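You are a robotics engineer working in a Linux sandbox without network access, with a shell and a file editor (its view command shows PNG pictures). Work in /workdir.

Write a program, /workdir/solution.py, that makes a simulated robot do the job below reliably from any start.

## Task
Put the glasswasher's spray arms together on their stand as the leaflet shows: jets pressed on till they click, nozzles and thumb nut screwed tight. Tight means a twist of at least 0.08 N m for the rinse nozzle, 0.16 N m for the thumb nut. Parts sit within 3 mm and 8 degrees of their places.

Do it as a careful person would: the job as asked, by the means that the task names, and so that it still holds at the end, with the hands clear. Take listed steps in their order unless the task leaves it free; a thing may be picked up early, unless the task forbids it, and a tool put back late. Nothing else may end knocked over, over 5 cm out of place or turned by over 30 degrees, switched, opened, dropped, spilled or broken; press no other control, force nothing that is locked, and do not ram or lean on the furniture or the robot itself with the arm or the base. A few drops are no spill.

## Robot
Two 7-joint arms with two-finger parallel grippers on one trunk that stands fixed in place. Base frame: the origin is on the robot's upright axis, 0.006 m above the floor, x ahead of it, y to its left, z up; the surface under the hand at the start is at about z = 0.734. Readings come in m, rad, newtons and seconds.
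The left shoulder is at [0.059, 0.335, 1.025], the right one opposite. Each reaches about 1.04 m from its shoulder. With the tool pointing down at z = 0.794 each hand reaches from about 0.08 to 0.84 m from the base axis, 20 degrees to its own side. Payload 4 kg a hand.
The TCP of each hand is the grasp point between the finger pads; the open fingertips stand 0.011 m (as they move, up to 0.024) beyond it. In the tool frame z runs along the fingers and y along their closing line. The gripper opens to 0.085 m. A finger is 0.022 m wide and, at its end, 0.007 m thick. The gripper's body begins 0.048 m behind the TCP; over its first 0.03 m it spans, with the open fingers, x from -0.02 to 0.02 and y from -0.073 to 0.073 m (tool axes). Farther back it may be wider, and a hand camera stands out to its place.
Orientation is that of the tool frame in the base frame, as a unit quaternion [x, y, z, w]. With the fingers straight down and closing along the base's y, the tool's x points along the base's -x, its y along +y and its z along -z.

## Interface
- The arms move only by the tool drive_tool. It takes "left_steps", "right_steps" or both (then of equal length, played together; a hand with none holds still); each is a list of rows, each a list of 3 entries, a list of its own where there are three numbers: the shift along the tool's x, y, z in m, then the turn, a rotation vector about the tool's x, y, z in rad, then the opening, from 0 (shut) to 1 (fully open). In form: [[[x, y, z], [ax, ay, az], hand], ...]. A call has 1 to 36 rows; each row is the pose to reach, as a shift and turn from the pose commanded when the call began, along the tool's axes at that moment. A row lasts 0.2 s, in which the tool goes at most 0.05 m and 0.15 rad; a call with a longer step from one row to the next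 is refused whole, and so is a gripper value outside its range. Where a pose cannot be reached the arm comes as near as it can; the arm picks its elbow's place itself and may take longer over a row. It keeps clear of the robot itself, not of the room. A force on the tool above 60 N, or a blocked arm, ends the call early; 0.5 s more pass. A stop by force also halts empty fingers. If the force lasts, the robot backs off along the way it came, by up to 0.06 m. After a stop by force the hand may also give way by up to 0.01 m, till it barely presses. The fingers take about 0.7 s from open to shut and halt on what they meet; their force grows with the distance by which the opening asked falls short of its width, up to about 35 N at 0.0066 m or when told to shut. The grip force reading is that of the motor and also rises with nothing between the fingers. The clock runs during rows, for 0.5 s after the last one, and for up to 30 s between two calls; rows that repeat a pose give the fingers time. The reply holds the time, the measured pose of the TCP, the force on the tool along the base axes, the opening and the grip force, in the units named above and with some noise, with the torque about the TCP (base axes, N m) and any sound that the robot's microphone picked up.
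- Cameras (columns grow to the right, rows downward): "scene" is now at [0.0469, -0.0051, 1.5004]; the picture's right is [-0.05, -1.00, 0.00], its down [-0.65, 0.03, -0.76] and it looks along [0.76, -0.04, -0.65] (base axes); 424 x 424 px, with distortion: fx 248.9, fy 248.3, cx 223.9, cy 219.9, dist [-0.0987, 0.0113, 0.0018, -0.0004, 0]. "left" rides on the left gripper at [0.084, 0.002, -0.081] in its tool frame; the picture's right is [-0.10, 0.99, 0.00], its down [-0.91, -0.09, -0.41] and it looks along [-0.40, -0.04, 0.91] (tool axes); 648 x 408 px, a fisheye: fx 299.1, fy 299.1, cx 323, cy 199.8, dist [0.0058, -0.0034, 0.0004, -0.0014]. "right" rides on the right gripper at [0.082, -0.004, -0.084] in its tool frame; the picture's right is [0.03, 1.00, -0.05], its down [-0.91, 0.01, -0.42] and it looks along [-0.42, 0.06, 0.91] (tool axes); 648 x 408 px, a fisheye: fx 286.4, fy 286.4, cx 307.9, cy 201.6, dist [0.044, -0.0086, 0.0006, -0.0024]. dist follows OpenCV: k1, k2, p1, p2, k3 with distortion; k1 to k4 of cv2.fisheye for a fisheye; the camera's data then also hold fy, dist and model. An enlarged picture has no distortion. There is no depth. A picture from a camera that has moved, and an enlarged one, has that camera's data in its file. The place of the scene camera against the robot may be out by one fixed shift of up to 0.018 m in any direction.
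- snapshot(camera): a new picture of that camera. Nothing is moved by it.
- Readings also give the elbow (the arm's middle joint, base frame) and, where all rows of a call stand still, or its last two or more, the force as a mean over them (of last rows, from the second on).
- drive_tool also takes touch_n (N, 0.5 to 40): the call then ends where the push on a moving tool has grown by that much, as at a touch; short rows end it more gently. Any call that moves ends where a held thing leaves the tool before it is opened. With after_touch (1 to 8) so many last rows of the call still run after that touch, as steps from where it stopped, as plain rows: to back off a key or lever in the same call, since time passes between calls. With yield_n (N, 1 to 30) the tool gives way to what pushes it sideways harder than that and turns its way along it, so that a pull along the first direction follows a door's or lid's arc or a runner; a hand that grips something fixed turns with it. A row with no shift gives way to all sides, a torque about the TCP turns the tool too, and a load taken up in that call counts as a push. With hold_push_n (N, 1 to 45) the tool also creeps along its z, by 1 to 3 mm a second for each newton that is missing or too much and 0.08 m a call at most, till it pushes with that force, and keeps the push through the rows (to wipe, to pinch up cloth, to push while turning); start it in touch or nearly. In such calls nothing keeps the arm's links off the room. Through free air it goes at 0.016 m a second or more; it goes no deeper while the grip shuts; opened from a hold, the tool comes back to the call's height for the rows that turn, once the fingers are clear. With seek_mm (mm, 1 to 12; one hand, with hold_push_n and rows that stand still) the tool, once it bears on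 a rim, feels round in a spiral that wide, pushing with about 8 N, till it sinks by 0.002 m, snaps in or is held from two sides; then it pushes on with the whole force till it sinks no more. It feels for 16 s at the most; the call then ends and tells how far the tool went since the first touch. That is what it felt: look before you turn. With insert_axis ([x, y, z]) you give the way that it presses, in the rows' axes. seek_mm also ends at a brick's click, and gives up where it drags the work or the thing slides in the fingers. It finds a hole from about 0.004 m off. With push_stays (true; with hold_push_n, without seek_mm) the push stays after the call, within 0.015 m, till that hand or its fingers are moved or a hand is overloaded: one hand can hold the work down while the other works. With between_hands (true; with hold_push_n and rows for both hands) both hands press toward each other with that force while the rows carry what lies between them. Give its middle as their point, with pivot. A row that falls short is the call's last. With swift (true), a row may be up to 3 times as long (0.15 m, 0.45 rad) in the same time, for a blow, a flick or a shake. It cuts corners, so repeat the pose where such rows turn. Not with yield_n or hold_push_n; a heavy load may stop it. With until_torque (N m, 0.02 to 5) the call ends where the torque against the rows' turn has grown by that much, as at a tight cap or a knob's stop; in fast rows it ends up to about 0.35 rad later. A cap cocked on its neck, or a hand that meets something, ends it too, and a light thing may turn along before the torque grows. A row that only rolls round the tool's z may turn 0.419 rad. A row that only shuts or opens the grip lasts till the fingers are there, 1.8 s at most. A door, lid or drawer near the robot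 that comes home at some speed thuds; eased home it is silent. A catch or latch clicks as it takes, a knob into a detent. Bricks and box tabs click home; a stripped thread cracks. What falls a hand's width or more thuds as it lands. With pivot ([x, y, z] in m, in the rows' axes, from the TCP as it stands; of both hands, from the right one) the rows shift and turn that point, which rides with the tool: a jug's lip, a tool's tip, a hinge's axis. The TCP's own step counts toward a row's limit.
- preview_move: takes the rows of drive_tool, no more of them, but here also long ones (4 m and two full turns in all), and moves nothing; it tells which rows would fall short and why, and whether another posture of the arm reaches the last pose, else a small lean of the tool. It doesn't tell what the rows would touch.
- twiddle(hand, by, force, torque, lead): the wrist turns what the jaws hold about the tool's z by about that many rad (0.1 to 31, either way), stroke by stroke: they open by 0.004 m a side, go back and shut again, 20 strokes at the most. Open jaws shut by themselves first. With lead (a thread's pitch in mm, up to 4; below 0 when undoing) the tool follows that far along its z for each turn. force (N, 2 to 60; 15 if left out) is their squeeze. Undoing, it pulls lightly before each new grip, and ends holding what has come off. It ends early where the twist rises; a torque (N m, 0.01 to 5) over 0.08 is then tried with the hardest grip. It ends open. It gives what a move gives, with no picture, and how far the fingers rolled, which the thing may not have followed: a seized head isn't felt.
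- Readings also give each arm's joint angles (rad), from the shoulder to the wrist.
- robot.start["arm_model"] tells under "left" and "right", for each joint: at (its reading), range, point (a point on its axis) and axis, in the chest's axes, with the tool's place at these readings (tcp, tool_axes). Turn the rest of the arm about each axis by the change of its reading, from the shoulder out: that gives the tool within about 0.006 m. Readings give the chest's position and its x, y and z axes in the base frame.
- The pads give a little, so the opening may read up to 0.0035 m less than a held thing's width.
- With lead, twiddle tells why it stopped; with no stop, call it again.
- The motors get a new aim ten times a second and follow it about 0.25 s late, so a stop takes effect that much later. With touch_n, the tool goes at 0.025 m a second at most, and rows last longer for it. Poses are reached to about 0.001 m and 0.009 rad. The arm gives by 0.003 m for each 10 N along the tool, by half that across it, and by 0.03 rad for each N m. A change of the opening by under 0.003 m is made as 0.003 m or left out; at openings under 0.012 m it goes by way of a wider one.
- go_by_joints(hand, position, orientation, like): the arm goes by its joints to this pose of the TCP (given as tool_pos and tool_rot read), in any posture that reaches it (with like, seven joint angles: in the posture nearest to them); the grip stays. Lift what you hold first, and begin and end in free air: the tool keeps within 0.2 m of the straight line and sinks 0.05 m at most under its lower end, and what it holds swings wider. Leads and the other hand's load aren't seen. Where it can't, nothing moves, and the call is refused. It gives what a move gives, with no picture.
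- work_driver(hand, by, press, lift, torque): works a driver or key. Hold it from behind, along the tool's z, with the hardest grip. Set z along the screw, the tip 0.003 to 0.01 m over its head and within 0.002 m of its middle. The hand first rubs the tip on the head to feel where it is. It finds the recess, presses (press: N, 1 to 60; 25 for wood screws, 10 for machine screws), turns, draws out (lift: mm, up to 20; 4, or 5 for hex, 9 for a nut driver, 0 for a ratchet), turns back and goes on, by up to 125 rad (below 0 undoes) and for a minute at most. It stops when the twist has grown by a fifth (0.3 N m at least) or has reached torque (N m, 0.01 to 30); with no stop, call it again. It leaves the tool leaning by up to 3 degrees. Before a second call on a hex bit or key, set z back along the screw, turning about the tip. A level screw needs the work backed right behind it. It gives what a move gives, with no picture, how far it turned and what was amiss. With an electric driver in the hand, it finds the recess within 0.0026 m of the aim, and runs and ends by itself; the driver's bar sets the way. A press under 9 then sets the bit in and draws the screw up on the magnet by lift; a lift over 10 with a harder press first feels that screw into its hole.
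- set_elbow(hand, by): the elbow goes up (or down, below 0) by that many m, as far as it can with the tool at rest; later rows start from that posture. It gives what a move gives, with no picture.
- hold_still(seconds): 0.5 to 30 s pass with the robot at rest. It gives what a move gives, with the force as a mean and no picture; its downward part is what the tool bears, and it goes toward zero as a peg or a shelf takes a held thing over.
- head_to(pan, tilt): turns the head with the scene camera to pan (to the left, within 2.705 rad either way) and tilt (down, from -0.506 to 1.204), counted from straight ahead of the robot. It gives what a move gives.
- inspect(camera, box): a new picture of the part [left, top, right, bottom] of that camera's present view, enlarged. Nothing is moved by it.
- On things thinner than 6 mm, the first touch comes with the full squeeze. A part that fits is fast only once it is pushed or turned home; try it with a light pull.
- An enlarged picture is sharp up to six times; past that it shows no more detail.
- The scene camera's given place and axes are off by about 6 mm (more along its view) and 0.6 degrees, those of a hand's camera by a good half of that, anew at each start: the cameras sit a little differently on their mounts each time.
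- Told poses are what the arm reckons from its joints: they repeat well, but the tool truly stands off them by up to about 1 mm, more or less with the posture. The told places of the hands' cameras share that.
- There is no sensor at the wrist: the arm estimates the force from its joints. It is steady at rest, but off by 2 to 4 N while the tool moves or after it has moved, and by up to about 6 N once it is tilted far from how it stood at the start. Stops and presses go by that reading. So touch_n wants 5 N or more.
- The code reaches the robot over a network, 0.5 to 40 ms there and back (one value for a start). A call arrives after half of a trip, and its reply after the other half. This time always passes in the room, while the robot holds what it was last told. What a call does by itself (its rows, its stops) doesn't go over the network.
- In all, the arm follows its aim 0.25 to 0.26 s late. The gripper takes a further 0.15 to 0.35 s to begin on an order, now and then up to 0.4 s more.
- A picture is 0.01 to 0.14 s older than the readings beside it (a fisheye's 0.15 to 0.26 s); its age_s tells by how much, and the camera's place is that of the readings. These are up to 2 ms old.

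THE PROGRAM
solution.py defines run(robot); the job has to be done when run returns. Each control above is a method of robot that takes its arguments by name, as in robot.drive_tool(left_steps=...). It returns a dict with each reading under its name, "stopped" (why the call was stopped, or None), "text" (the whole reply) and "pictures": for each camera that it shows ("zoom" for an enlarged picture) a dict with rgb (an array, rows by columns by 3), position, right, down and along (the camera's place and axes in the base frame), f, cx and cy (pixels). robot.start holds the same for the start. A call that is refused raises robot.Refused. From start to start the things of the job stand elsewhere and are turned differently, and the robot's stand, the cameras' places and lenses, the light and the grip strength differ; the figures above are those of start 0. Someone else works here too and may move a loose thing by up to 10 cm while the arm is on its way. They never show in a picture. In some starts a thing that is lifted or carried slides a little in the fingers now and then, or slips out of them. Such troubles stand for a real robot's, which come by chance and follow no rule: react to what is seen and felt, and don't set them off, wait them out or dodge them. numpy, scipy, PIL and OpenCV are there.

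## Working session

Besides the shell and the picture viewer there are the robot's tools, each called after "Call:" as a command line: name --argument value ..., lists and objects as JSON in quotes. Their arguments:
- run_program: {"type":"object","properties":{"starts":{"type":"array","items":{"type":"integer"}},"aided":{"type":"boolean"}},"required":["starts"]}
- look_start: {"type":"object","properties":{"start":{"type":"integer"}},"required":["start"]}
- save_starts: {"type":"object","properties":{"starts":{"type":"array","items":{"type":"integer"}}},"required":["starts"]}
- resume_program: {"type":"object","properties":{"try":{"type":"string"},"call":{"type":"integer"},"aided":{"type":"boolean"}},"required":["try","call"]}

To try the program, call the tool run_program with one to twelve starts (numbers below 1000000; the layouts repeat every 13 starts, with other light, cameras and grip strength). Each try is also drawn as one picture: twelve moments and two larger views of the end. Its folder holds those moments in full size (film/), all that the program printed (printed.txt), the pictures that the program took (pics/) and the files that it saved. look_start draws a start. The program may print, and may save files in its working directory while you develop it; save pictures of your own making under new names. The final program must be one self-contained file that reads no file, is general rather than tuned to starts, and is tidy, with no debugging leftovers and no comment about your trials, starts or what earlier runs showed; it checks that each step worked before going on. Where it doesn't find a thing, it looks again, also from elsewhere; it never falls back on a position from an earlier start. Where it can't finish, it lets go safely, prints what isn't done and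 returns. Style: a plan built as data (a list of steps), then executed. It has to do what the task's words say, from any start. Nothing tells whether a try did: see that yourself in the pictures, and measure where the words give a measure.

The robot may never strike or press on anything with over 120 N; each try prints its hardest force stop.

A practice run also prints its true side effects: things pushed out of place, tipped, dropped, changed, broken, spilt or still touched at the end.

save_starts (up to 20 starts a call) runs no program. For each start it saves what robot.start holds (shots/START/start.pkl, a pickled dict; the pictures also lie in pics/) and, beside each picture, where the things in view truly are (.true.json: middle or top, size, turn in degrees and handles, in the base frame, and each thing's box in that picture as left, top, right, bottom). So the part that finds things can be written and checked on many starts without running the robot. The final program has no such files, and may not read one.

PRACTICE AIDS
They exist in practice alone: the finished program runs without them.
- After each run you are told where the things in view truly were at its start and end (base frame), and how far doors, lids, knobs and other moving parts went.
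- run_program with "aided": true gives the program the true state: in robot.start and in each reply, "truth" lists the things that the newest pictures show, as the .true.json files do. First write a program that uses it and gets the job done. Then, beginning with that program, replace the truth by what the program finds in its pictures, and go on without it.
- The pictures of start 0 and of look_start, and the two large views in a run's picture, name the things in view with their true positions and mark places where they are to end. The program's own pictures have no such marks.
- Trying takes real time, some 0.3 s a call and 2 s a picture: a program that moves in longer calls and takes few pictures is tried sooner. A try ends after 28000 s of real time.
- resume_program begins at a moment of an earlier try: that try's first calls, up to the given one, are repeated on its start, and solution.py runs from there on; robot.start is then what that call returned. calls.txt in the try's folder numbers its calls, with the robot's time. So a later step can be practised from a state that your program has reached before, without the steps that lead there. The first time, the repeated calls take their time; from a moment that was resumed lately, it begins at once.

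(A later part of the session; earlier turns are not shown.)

```bash
cd /workdir && ls && wc src/*.py && cat build.py && cat tmp/drop2.py
```

```text
build.py
old
pics
runs
shots
solution.py
src
start0
tmp
   124    430   3479 src/a_base.py
   165   1008   7441 src/b_shapes.py
   139    870   6147 src/c_kit.py
   218   1383  10902 src/d_vision.py
   358   2001  17140 src/e_arm.py
   266   1920  14883 src/f_bench.py
   410   2883  22846 src/g_moves.py
   561   3332  28402 src/h_job.py
    51    321   2613 src/i_plan.py
   126    584   8864 src/z_dev.py
  2418  14732 122717 total
#!/usr/bin/env python3
"""build.py [final] [stop=N] [resume=RUN:STEP] [extra=file]"""
import glob,sys,pickle,base64,zlib
a=dict(x.split('=') if '=' in x else (x,1) for x in sys.argv[1:])
s=''.join(open(f).read() for f in sorted(glob.glob('/workdir/src/[a-y]_*.py')))
if 'final' not in a:
    res=None
    if 'resume' in a:
        run,step=a['resume'].split(':'); d=glob.glob(f'/workdir/runs/{run}*')[0]; D=pickle.load(open(d+'/rec.pkl','rb')); n,st=D['states'][int(step)]; tot=int(open(d+'/calls.txt').read().strip().split('\n')[-1].split()[0])
        res=(int(step),base64.b64encode(zlib.compress(pickle.dumps(st))).decode()); print('resume',d.split('/')[-1],'call',n+tot-(len(D['rec'])-1))
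    s+=open('/workdir/src/z_dev.py').read()+f"_STOP={a.get('stop')}\n_RESUME={res!r}\n"
    if 'extra' in a: s+=open(a['extra']).read()
open('/workdir/solution.py','w').write(s); compile(s,'solution.py','exec'); print(len(s.split('\n')),'lines')

import random as _rnd
_DROPS={}
_travel=Mover.travel
def _tr(s,arm,goal,beside=None):
    if not _DROPS:
        rng=_DROPS['rng']=_rnd.Random(repr(s.link.robot.start['right_tool_pos'])+repr(s.link.robot.start['pictures']['scene']['f']))
        _DROPS['steps']={rng.choice([4,5,6]),rng.choice([7,8,9,10]),rng.choice([10,11,12]),rng.choice([13,13,16]),rng.choice([16,17,17])}
    i=max(_D['states'])
    if arm.held and i in _DROPS['steps'] and _sys._getframe(1).f_code.co_name=='study':
        _DROPS['steps'].remove(i); u=_DROPS['rng'].uniform(0.1,1.05); old=arm.follow_tucked
        def cut(poses):
            del arm.follow_tucked; old(poses[:max(1,int(u*len(poses)))])
            print(f'DROP step {i} u {u:.2f} height {(arm.held.pose.p[2]-s.bench.table)*1000:.0f} from stand {norm((arm.held.pose.p-s.bench.stand.pose.p)[:2])*1000:.0f}')
            arm.open(arm.held_width+2*MM); arm.open(0); print('DROP failed'); old(arm.line(arm.aim,poses[-1]))
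        arm.follow_tucked=cut
    return _travel(s,arm,goal,beside)
Mover.travel=_tr
```

```bash
cd /workdir && cat src/h_job.py
```

```text
# ---------------------------------------------------------------- the steps of the job

ARM_SAG, ROUGHLY, WIDE_SWING = 0.062, 0.1, 0.8
EASY_REACH, PROOF_OF_TWIST = 0.82, 0.7
PUSHES = (13, 18, 22, 26, 30, 34, 39, 44)
AIMS = 0.8 * MM * np.array([ORIGIN, -X, X, Y, -Y, -2 * X])


class Job(Mover):
    """The things that the plan's steps do. Each checks its result and may be called again."""

    def find_trays(self):
        """Finds the trays roughly with the head's camera, before and after the arms draw back."""
        pictures = [self.link.call('snapshot', camera='scene')['pictures']['scene']]
        for arm in self.arms:
            self.park(arm)
        pan, tilt = self.link.robot.start['head pan, tilt']
        for aside in (0, -0.4, 0.4):
            if aside:
                self.link.call('head_to', pan=float(pan + aside), tilt=float(tilt))
                self.link.call('hold_still', seconds=0.5)
            pictures.append(self.link.call('snapshot', camera='scene')['pictures']['scene'])
            views = [View(picture, camera_pose(picture)) for picture in pictures]
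            outlines = tray_outlines(views, self.bench.table, 0.4 * heading(self.ahead), 0.75)
            self.bench.trays = [outline for outline in outlines if norm(outline.mean(axis=0)[:2]) < 1.0][:2]
            if len(self.bench.trays) == 2:
                self.mark_area(self.bench.trays)
                return
        raise Trouble('two trays are not to be seen')

    def outline_tray(self, arm, index):
        """Takes a hand over a tray and measures the tray from there; returns its middle."""
        bench = self.bench
        middle = bench.trays[index].mean(axis=0)
        self.overlook(arm, middle)
        outlines = tray_outlines([arm.look()], bench.table + TRAY_RIM, middle, 0.3)
        if not outlines or norm(outlines[0].mean(axis=0) - middle) > 0.15:
            raise Trouble('a tray is not where it was seen')
        bench.trays[index] = outlines[0]
        self.mark_area(bench.trays)
        return bench.floor(outlines[0].mean(axis=0))

    def calibrate_cameras(self):
        bench = self.bench
        for index in range(len(bench.trays)):
            arm = self.nearest_arm(bench.trays[index].mean(axis=0), self.arms)
            if arm.calibrated:
                continue
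            middle, between = self.outline_tray(arm, index), np.mean(bench.trays, axis=(0, 1))
            view, options = arm.look_at(middle, 0.19), []
            tiles = [bench.floor(middle + shift) for shift in grid(0.15, TILE)]
            scales = [1] if bench.measured else [0.92, 1, 1.08]
            for scale, name in itertools.product(scales, ('bush', 'wash arm', 'sleeve', 'jet')):
                kind = make_kit(bench.size * scale)[name]
                for score, pose in bench.candidates([view], kind.core, kind.core, kind.colour, tiles, 2):
                    top = pose @ (kind.height * Z)
                    sights = [way.R @ arm.camera.R[:, 2] for way in self.ways_to_look(arm, top)]
                    if score > 0.4 and sights:
                        worth = 4 * norm(np.std(sights, axis=0)) + 40 * min(kind.radius / scale, 16 * MM) + score
                        options.append((norm(top - between) - worth, name, top))
            if not options:
                raise Trouble('no part is to be seen on a tray')
            self.calibrate(arm, *cheapest(options)[1:])

    def take_stock(self, arm, centre, half):
        """Looks for missing parts in a square of the bench, and more closely at whatever may be one."""
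        bench = self.bench
        if not bench.missing():
            return
        view = arm.look_at(centre, half)
        glimpses = bench.glimpses(view, centre, half)
        while glimpses:
            first = glimpses.pop(0)
            if first.kind not in bench.missing() or bench.taken(first.middle):
                continue
            if first.kind.round:
                alike = [other for other in [first] + glimpses
                         if other.kind.round and norm(other.middle - first.middle) < 12 * MM]
                glimpses = [other for other in glimpses if other not in alike]
                kinds = [kind for kind in bench.missing() if any(other.kind is kind for other in alike)]
                score, part = bench.identify(arm.look_at(first.middle, 40 * MM), kinds, first.middle)
            else:
                score, part = bench.make_out_arm(view, first)
            bench.note(score, part, view.pose.p)

    def survey_trays(self):
        """Looks for the missing parts in the trays, the nearer one first."""
        bench, hand = self.bench, min(self.hands, key=lambda arm: arm.parked).pose.p
        bench.hints = []
        for index in np.argsort(norm(np.mean(bench.trays, axis=1) - hand)):
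            if bench.missing():
                arm = self.nearest_arm(bench.trays[index].mean(axis=0))
                self.take_stock(arm, self.outline_tray(arm, index), 0.19)
        bench.weigh_hints()

    def find_parts(self, kind):
        """Looks over the trays and the stand, and then round them from other sides, till every part is found.

        Returns the loose parts of one kind. If there is none, the spray arms are swung off what they may hide.
        """
        self.survey_trays()
        bench = self.bench
        middles = [bench.stand.pose.p] + [bench.floor(tray.mean(axis=0)) for tray in bench.trays]
        asides = [0.08 * heading(self.ahead + angle) for angle in (1.8, -1.8)]
        for aside, middle in [(ORIGIN, middles[0]), *itertools.product(asides, middles)]:
            if bench.missing():
                arm = self.nearest_arm(middle + aside)
                self.overlook(arm, middle + aside)
                for shift in grid(0.14, 0.14)[::2] if aside.any() else NO_SHIFT:
                    self.take_stock(arm, middle + shift, 0.19)
                bench.weigh_hints()
        parts = [part for part in bench.loose if part.kind is kind]
        if not parts:
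            if 'wash arm' in bench.fitted:
                self.swing_clear(bench.fitted['wash arm'].pose @ X)
            raise Trouble(f'no {kind.name} is to be found')
        return parts

    def find_stand(self):
        between = np.mean(self.bench.trays, axis=(0, 1))
        for shift in (0, -0.08, 0.08):
            point = between + shift * heading(self.ahead)
            arm = self.nearest_arm(point)
            self.overlook(arm, point)
            if self.bench.find_stand([arm.look_at(point, 0.19)], point, 0.15):
                return
        raise Trouble('the stand is not to be seen')

    def review(self, arm=None):
        """Looks at the whole assembly from above."""
        point = self.bench.stand.pose.p
        arm = arm or self.nearest_arm(point)
        self.overlook(arm, point, 0.35)
        self.bench.track([arm.look_at(point, 0.17)])

    def shortfall(self, pose):
        """How far the farthest peg or stud would be out of easy reach, with the stand at a pose."""
        seats = pose @ (np.vstack([np.outer(PEGS, X), np.outer(STUDS, Y)]) * self.bench.size)
        distances = [norm((seats - arm.shoulder)[:, :2]) for arm in self.hands]
        return float(np.min(distances, axis=0).max()) - EASY_REACH

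    def elbow_room(self, pose):
        """How far the stand's plate would be from the trays, and the wash arm from the loose parts."""
        bench = self.bench
        plate = pose @ (grid(1, 1) * PLATE * bench.size)
        blade = pose @ np.outer(np.linspace(-130, 130, 14), bench.size * X)
        parts = np.vstack([part.points for part in bench.loose if part.kind.round] + [np.full((1, 3), 9.0)])[::3]
        return (-max(inside(tray, corner) for tray in bench.trays for corner in plate),
                norm((parts[:, None] - blade)[..., :2]).min())

    def slide_stand(self, shift):
        bench = self.bench
        if 'wash arm' in bench.fitted:
            arm = self.shove_arm(bench.fitted['wash arm'], shift, 0)
        else:
            grips = [upright(50 * MM * Z, yaw) @ Pose(10 * MM * X) for yaw in np.arange(0, 2 * math.pi, 0.3)]
            arm = self.shove(bench.stand, grips, 2 * bench.stand.kind.radius, shift, 0)
        self.review(arm)

    def shove_arm(self, part, shift, angle):
        places, width, low = BAR_GRIPS[part.kind.name]
        size = self.bench.size
        grips = [upright(np.array([side * x, 0, low]) * size, yaw)
                 for x in (places if angle else places[:1]) for side in (-1, 1) for yaw in (0, math.pi)]
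        return self.shove(part, grips, width * size, shift, angle)

    def keep_stand_near(self):
        """Slides the stand nearer if it has been moved out of reach."""
        bench = self.bench
        pose, table = bench.stand.pose, convex(np.vstack(bench.trays))
        if self.shortfall(pose) < 30 * MM:
            return
        least, options = min(8 * MM, self.elbow_room(pose)[0] - MM), []
        for shift in grid(0.12, 0.01):
            plate, blade = self.elbow_room(pose + shift)
            if min(plate, self.elbow_room(pose + shift / 2)[0]) > least:
                lacks = np.array([2 * self.shortfall(pose + shift), 4 * (55 * MM - inside(table, pose.p + shift)),
                                  25 * MM - plate, 50 * MM - blade])
                options.append((norm(shift) + 2 * lacks.clip(min=0).sum(), shift))
        if norm(cheapest(options)[1]) > 15 * MM:
            self.slide_stand(cheapest(options)[1])

    def swing_arms(self, aim, tolerance):
        """Swings each spray arm to the heading that aim makes of the one that the leaflet shows."""
        bench = self.bench
        for _ in range(7):
            arms = [part for part in bench.fitted.values() if part.seat and not part.kind.round]
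            angles = [wrap(aim(bench.stand.pose.yaw + part.seat.yaw) - part.pose.yaw, math.pi) for part in arms]
            if max(map(abs, angles), default=0) < tolerance:
                return
            worst = int(np.argmax(np.abs(angles)))
            self.review(self.shove_arm(arms[worst], ORIGIN, np.clip(angles[worst], -WIDE_SWING, WIDE_SWING)))
        raise Trouble('the spray arms do not stay where they are swung')

    def swing_clear(self, point):
        """Swings the spray arms away from a point."""
        across = bearing(point - self.bench.stand.pose.p) + math.pi / 2
        self.swing_arms(lambda yaw: yaw + np.clip(wrap(across - yaw, math.pi), -WIDE_SWING, WIDE_SWING), 0.25)

    def true_up(self, tolerance=0.05):
        self.swing_arms(lambda yaw: yaw, tolerance)

    def places_for(self, part, count):
        """The free spots for a part, each with so many headings from straight outward on, as (cost, pose)."""
        return [(norm(spot - part.pose.p) / 0.15 + (50 * MM / room) ** 2,
                 upright(spot, self.nearest_arm(spot).bearing(spot) + 2 * math.pi * i / count))
                for room, spot in self.bench.free_spots(part) for i in range(count)]

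    def tipping_grasp(self, part, places, tilt):
        """The cheapest way to take a part to one of the places and let it settle there at a tilt."""
        rests = [(30 * short ** 2, part.kind.rest(tilt + short)) for short in (0, 0.2, 0.37)]
        holds = [(cost, hold) for cost, hold in self.tipping_holds(part)
                 if any((rest @ hold.pose).R[2, 2] < FLATTEST for _, rest in rests)]
        goals = [(cost + extra, place @ rest) for cost, place in places for extra, rest in rests]
        return self.choose_grasp(part, holds, goals, 30 * MM)

    def standing_up(self, part):
        return self.tipping_grasp(part, self.places_for(part, 8), 0)

    def laying_ready(self, part):
        """The cheapest way to lay a part at a place from which it can then be stood up."""
        here, places = part.pose, []
        for cost, place in self.places_for(part, 2):
            part.pose = place @ part.kind.rest(LYING)
            places.append((cost + self.standing_up(part).cost, place))
        part.pose = here
        return self.tipping_grasp(part, places, LYING)

    def set_right(self, parts):
        """Takes one of the parts to a free spot and stands it up, or lays it so that it can be stood up next.

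        Where no hand can get at any of them, the spray arms are swung out of the way.
        """
        bench, small = self.bench, [part for part in parts if part.kind.round]
        grasp = cheapest(map(self.standing_up, small)) or cheapest(map(self.laying_ready, small))
        if not grasp:
            self.swing_clear(parts[0].middle)
            bench.loose = []
            raise Trouble(f'no hand can get at the {parts[0].kind.name}')
        self.pick(grasp)
        self.set_down(grasp.arm, grasp.goal)
        bench.loose.remove(grasp.part)

    def grasp_for(self, part, seat):
        """The cheapest way to take an upright part to a seat; low on the spindle it may slide down the last bit."""
        bench, kind = self.bench, part.kind
        home, low_on_spindle = bench.point(seat, seat.z), seat.on == 'stand' and seat.z < 100
        goals = [(150 * drop + (0 if kind.round or step % 12 == 0 else 8 + abs(wrap(step, 12))),
                  upright(home + drop * Z, bench.stand.pose.yaw + seat.yaw + step * math.pi / 12))
                 for step in range(24) for drop in ((0, 20 * MM, 35 * MM) if low_on_spindle else (0,))]
        holds = self.holds(kind, 0.5 if seat.z < 50 and low_on_spindle else 0.15)
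        return self.choose_grasp(part, holds, goals, (seat.tip - seat.z) * bench.size + 20 * MM)

    def fetch(self, seat):
        """Takes up a part for a seat. Returns the arm and the part's heading on the stand."""
        bench, kind = self.bench, self.bench.kit[seat.kind]
        self.keep_stand_near()
        for _ in range(5):
            parts = self.find_parts(kind)
            grasp = cheapest(self.grasp_for(part, seat) for part in parts if part.tilt < 0.3)
            if not kind.round and bench.jammed_in(parts[0]) is not None:
                self.pull_free(parts[0])
            elif grasp:
                self.pick(grasp)
                return grasp.arm, grasp.goal.yaw - bench.stand.pose.yaw
            else:
                self.set_right(parts)
        raise Trouble(f'no hand can take a {seat.kind} to its place')

    def study(self, arm, where, pose_at):
        """Takes two pictures of a point of the assembly, from about where the hand is to work on it."""
        bench, part, views = self.bench, arm.held, []
        for wide in (True, False):
            point = where()
            self.travel(arm, self.viewpoint(arm, pose_at(point), point, views))
            marks = bench.assembly().skin[:, 0] if wide else point + 30 * MM * spokes(8)
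            if part:
                view = arm.look(np.vstack([marks, part.middle + (part.kind.radius + 12 * MM) * spokes(8)]))
                bench.check_held(part, view)
                views.append(view.behind(part.kind.shape.at(part.pose)))
            else:
                views.append(arm.look(marks))
            (bench.track if wide else bench.track_arms)(views)
        return views

    def sagged(self, seat, tip):
        """The pose of the tip of a peg or stud once its arm, which is loose on the spindle, is pressed down."""
        if not seat.x:
            return Pose(tip)
        arm, size = self.bench.fitted[seat.on], self.bench.size
        outward = np.sign(seat.x) * heading(arm.pose.yaw)
        drop = max(0.0, tip[2] - arm.pose.p[2] - (seat.tip - ARM_SAG * abs(seat.x)) * size)
        way = (seat.tip * size - arm.kind.height / 2) / abs(seat.x * size) * outward - Z
        return Pose(tip + drop * way, turn(ARM_SAG * np.cross(Z, outward)))

    def offer(self, arm, seat, yaw, aside):
        """Lines the held part up over its seat and lowers it as far as it goes or as the hand has room to.

        Returns the pose that the hand came down from, and the height of the seat's tip.
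        """
        bench, part = self.bench, arm.held

        def pose_at(point):
            return upright(point, bench.stand.pose.yaw + yaw) @ part.local.inverse

        views = self.study(arm, lambda: bench.point(seat, seat.tip), pose_at)
        seen = bench.sight(bench.fitted[seat.on], bench.point(seat, seat.tip), views)
        tip = self.sagged(seat, seen)
        mouth = tip @ pose_at(ORIGIN) @ Pose(aside)
        over = mouth + ((seen - tip.p) * [0.6, 0.6, 1] + 12 * MM * Z)
        goal = mouth + (seat.z - seat.tip) * bench.size * Z
        if seat.x or seat.thread:
            goal += -8 * MM * Z
        else:
            hand = finger_shape(arm.gap + PLAY) + arm.wrist
            goal = self.clear_of(goal + MM * Z, hand, bench.obstacles(part), 1.5 * MM)
        self.carry(arm, over)
        arm.tuck(arm.line(over, goal))
        arm.glide(over + -6 * MM * Z)
        arm.glide(over + -9 * MM * Z)
        arm.bear_on(goal)
        return over, tip.p[2]

    def work_on(self, arm, seat, yaw):
        """Offers the held part till it has gone down over the tip of its seat.

        A threaded part goes on by too little to tell by its height; it is on if it cannot be moved sideways or up.
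        """
        bench, part = self.bench, arm.held
        for aside in AIMS:
            over, tip = self.offer(arm, seat, yaw, aside)
            depth, down = (tip - part.pose.p[2]) / bench.size, arm.pose
            inward = heading(bearing(bench.stand.pose.p - bench.point(seat, 0)) if seat.x else bench.stand.pose.yaw)
            if seat.engaged < depth < (seat.tip - seat.z + 1 if seat.x else math.inf):
                if not seat.thread:
                    return
                arm.drive([down + 0.5 * MM * Z])
                if arm.held_from(inward):
                    return
            arm.drive(arm.line(arm.aim, over, 4 * MM))
            if arm.lag < -3.5 * MM or arm.held_from(inward):
                arm.drive(arm.line(arm.aim, down, 4 * MM))
                return
        raise Trouble(f'the {seat.kind} does not go on')

    def lower_on(self, arm, seat, yaw):
        """Puts the held part on its seat. If it slips out right over the seat, it may well be on."""
        try:
            self.work_on(arm, seat, yaw)
        except Trouble:
            if not arm.empty or norm((arm.held.pose.p - self.bench.point(seat, seat.tip))[:2]) > 12 * MM:
                raise

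    def leave(self, arm, seat):
        """Lets go of a part on its seat and looks whether it sits there."""
        bench, part, parent = self.bench, arm.held, self.bench.fitted[seat.on]
        place = np.array([seat.x, 0, seat.z + seat.thread]) * bench.size
        self.let_go(arm, parent, parent.pose @ upright(place, part.pose.yaw - parent.pose.yaw))
        bench.loose.remove(part)
        bench.fitted[seat.name], part.seat = part, seat
        self.draw_off(arm, part)
        self.see_seated(arm, part)

    def draw_off(self, arm, part):
        """Takes the open fingers straight up off a fitted part."""
        top = max(self.bench.point(part.seat, part.seat.tip)[2], part.pose.p[2] + part.kind.height)
        arm.lift(max(5 * MM, top + 34 * MM - arm.pose.p[2]), 10 * MM)

    def see_seated(self, arm, part):
        """Notes whether a part has gone down to its seat or to the start of its thread, and else where it stuck."""
        seat, size = part.seat, self.bench.size
        height = self.check_seat(arm, seat, seat.thread * size + 3 * MM)
        part.seated = part.fast or height < seat.thread * size + 3 * MM
        part.local.p[2] = seat.z * size + (seat.thread * size if part.seated else height)

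    def ease_down(self, part):
        """Takes hold again of a round part that has stuck over its seat, and lowers it."""
        seat, width = part.seat, 2 * part.kind.radius
        arm, hold, _ = self.choose_stance(part, lambda lean: grip_pose(width, lean, 4 * MM), width + PLAY, 0)
        self.close_in(arm, hold + self.stand_over(arm, part, hold, width + PLAY))
        arm.shut_on(width)
        arm.feel(hold + self.bench.point(seat, seat.z) + part.kind.height * Z)
        arm.open(width + PLAY)
        self.draw_off(arm, part)
        self.see_seated(arm, part)

    def check_seat(self, arm, seat, limit):
        """How far a part stands over its seat, from as many views as it takes to see it under the limit."""
        bench, part = self.bench, self.bench.fitted[seat.name]
        views, heights = [], []
        arm.open(FULL_GAP)
        for slant in (0.45, 0.5, 0.55):
            self.travel(arm, self.viewpoint(arm, arm.aim, part.pose @ (part.kind.height * Z), views, slant))
            views.append(arm.look(bench.assembly().skin[:, 0]))
            bench.track(views)
            heights += bench.heights_on(seat, views)
            if heights and heights[-1] < limit:
                break
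        if heights:
            return heights[-1]
        if not part.fast:
            del bench.fitted[seat.name]
        raise Trouble(f'the {part.kind.name} is not to be seen on its seat')

    def put_on(self, seat):
        """Puts a part on the spindle, or loosely on its thread."""
        fitted = self.bench.fitted
        if seat.name not in fitted:
            arm, yaw = self.fetch(seat)
            self.lower_on(arm, seat, yaw)
            self.leave(arm, seat)
        elif not fitted[seat.name].seated:
            self.see_seated(self.nearest_arm(self.bench.stand.pose.p), fitted[seat.name])
        part = fitted[seat.name]
        if not part.seated and part.kind.round:
            self.ease_down(part)
        if not part.seated:
            raise Trouble(f'the {part.kind.name} has not gone down to its seat')
        self.true_up(ROUGHLY)

    def press(self, arm, seat, clicks, forces):
        """Pushes on a jet harder and harder till a click is heard, then eases off; tells whether it came.

        Out beyond the stand's plate the push is aimed inward, so that the stand does not tip.
        """
        bench, start = self.bench, arm.pose
        inward = heading(bearing(bench.stand.pose.p - bench.point(seat, 0)))
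        way = unit((0.45 if abs(seat.x) > PLATE[0] else ARM_SAG) * inward - Z)
        for force in forces:
            if self.link.clicks > clicks or start.p[2] - arm.pose.p[2] > 10 * MM:
                break
            arm.push(way, force, 4)
        arm.ease_off(way)
        return self.link.clicks > clicks

    def click_on(self, seat):
        """Presses a jet on to its peg till it clicks: in the grip, or else with the shut fingertips."""
        bench = self.bench
        if seat.name not in bench.fitted:
            arm, yaw = self.fetch(seat)
            clicks = self.link.clicks
            self.lower_on(arm, seat, yaw)
            arm.held.fast = not arm.empty and self.press(arm, seat, clicks, PUSHES[:-2])
            self.leave(arm, seat)
        jet = bench.fitted[seat.name]
        if not jet.fast:
            arm, hold, _ = self.choose_stance(jet, lambda lean: push_pose(lean, jet.kind.height + 4 * MM), 0, 0)
            top = self.stand_over(arm, jet, hold, 0)
            clicks = self.link.clicks
            arm.feel(hold + (top - 22 * MM * Z))
            jet.fast = self.press(arm, seat, clicks, PUSHES)
            arm.lift(30 * MM, 5 * MM)
            self.check_seat(arm, seat, 3 * MM)
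            if not jet.fast:
                raise Trouble('the jet does not click')
        self.true_up(ROUGHLY)

    def stand_over(self, arm, part, hold, gap):
        """Takes a hand over a fitted part; returns the middle of the part's top."""
        top = part.kind.height * Z
        arm.open(FULL_GAP / 2)
        views = self.study(arm, lambda: part.pose @ top, lambda point: hold + point)
        seen = self.bench.sight(part, part.pose @ top, views)
        arm.open(gap)
        self.carry(arm, hold + (seen + top + 2 * MM * Z))
        return seen

    def stroke(self, arm, part, start, axis, swing, sink):
        """Turns a part clockwise in a light grip, which slips when it is home, and swings back open."""
        width, shares = 2 * part.kind.radius, np.linspace(0, 1, math.ceil(swing / 0.13) + 1)
        arm.opening = width - 4 * MM
        arm.follow([start.turned(-share * swing * Z, axis) + -share * sink * Z for share in shares])
        if arm.reading('gripper_force') < 6:
            raise Trouble(f'the {part.kind.name} is not between the fingers')
        arm.opening = width + 9 * MM
        arm.follow([arm.aim] + [start.turned(-share * swing * Z, axis) + -sink * Z for share in shares[-2::-1]])

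    def try_twist(self, arm, part, axis, swing):
        """Swings on, then turns a part a little in the hardest grip; returns the torque that it withstood.

        On a spray arm, which turns freely, the torque also shows as a sideways force.
        """
        start, width = arm.aim, 2 * part.kind.radius
        to_middle = [start.turned(-angle * Z, axis) for angle in np.linspace(0, swing, 2 + int(swing / 0.13))]
        arm.follow(to_middle)
        arm.shut_on(width)
        arm.drive([to_middle[-1].turned(-angle * Z, axis) for angle in (0.08, 0.16, 0.24)])
        wound = arm.load
        arm.open(width + 9 * MM)
        force, torque = wound - arm.load
        arm.follow(to_middle[::-1])
        if part.seat.x:
            torque = (torque + np.cross(force, axis - self.bench.stand.pose.p)) / 2
        return torque[2]

    def screw_tight(self, seat):
        """Turns a nozzle or the nut down its thread till it withstands well over the torque asked for."""
        self.put_on(seat)
        bench, part = self.bench, self.bench.fitted[seat.name]
        if part.fast:
            return
        home, gap = np.array([seat.x, 0, seat.z]) * bench.size, 2 * part.kind.radius + PLAY
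        travel, lead = max(0.0, part.local.p[2] - home[2]), seat.pitch * bench.size
        turns = travel / lead + 1
        arm, hold, swing = self.choose_stance(part, lambda lean: grip_pose(gap - PLAY, lean, 4 * MM), gap, turns)
        top = self.stand_over(arm, part, hold, gap)
        turning = [(hold + top).turned(-angle * Z, top) for angle in np.arange(0.1, swing + 0.05, 0.1)]
        self.close_in(arm, hold + top, turning)
        swing = min(swing, max(0.6, 0.1 * arm.clear_run(arm.angles, turning)))
        sink, excess, shares = lead * swing / (2 * math.pi), 0.0, itertools.cycle((0.42, 0.3, 0.54))
        for sunk in np.arange(0, travel + 2.5 * lead, sink):
            self.stroke(arm, part, hold + (top - min(sunk, travel) * Z), top, swing, np.clip(travel - sunk, 0, sink))
            if sunk + sink > travel + 0.2 * lead:
                excess += max(0.0, self.try_twist(arm, part, top, next(shares) * swing) / seat.torque - 1)
            if excess > PROOF_OF_TWIST:
                break
        arm.lift(travel + part.kind.height + 12 * MM, 8 * MM)
        part.local = upright(home)
        height = self.check_seat(arm, seat, 2 * MM)
        part.fast = excess > PROOF_OF_TWIST and height < 3 * MM
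        if not part.fast:
            part.local += height * Z
            raise Trouble(f'the {part.kind.name} is not screwed home')
        self.true_up(ROUGHLY)

    def put_back(self, arm):
        """Puts the held part down where it came from or, if that has failed, on whatever is under it."""
        part = arm.held
        place, part.came_from = part.came_from, None
        if place:
            self.set_down(arm, place)
        else:
            arm.feel(arm.aim + (self.bench.floor(part.pose.p) - part.pose.p), 6, 4 * MM)
            self.let_go(arm)

    def free_hands(self):
        """Puts back what a hand holds, and takes it up over the work."""
        for arm in self.arms:
            part = arm.held
            if not arm.empty:
                self.put_back(arm)
            if part in self.bench.loose:
                self.bench.loose.remove(part)
            arm.held = None
            arm.open(max(arm.opening, arm.gap + PLAY / 2))
            self.rise(arm)

    def withdraw(self):
        self.free_hands()
        for arm in self.arms:
            self.park(arm)

    def recover(self):
        """Frees the hands after a trouble; whatever may have shifted is looked at anew."""
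        bench, hands = self.bench, [arm.pose.p for arm in self.arms if not arm.parked]
        self.free_hands()
        bench.loose = [part for part in bench.loose if all(norm((part.pose.p - hand)[:2]) > 0.13 for hand in hands)]
        if bench.fitted:
            self.review()
```

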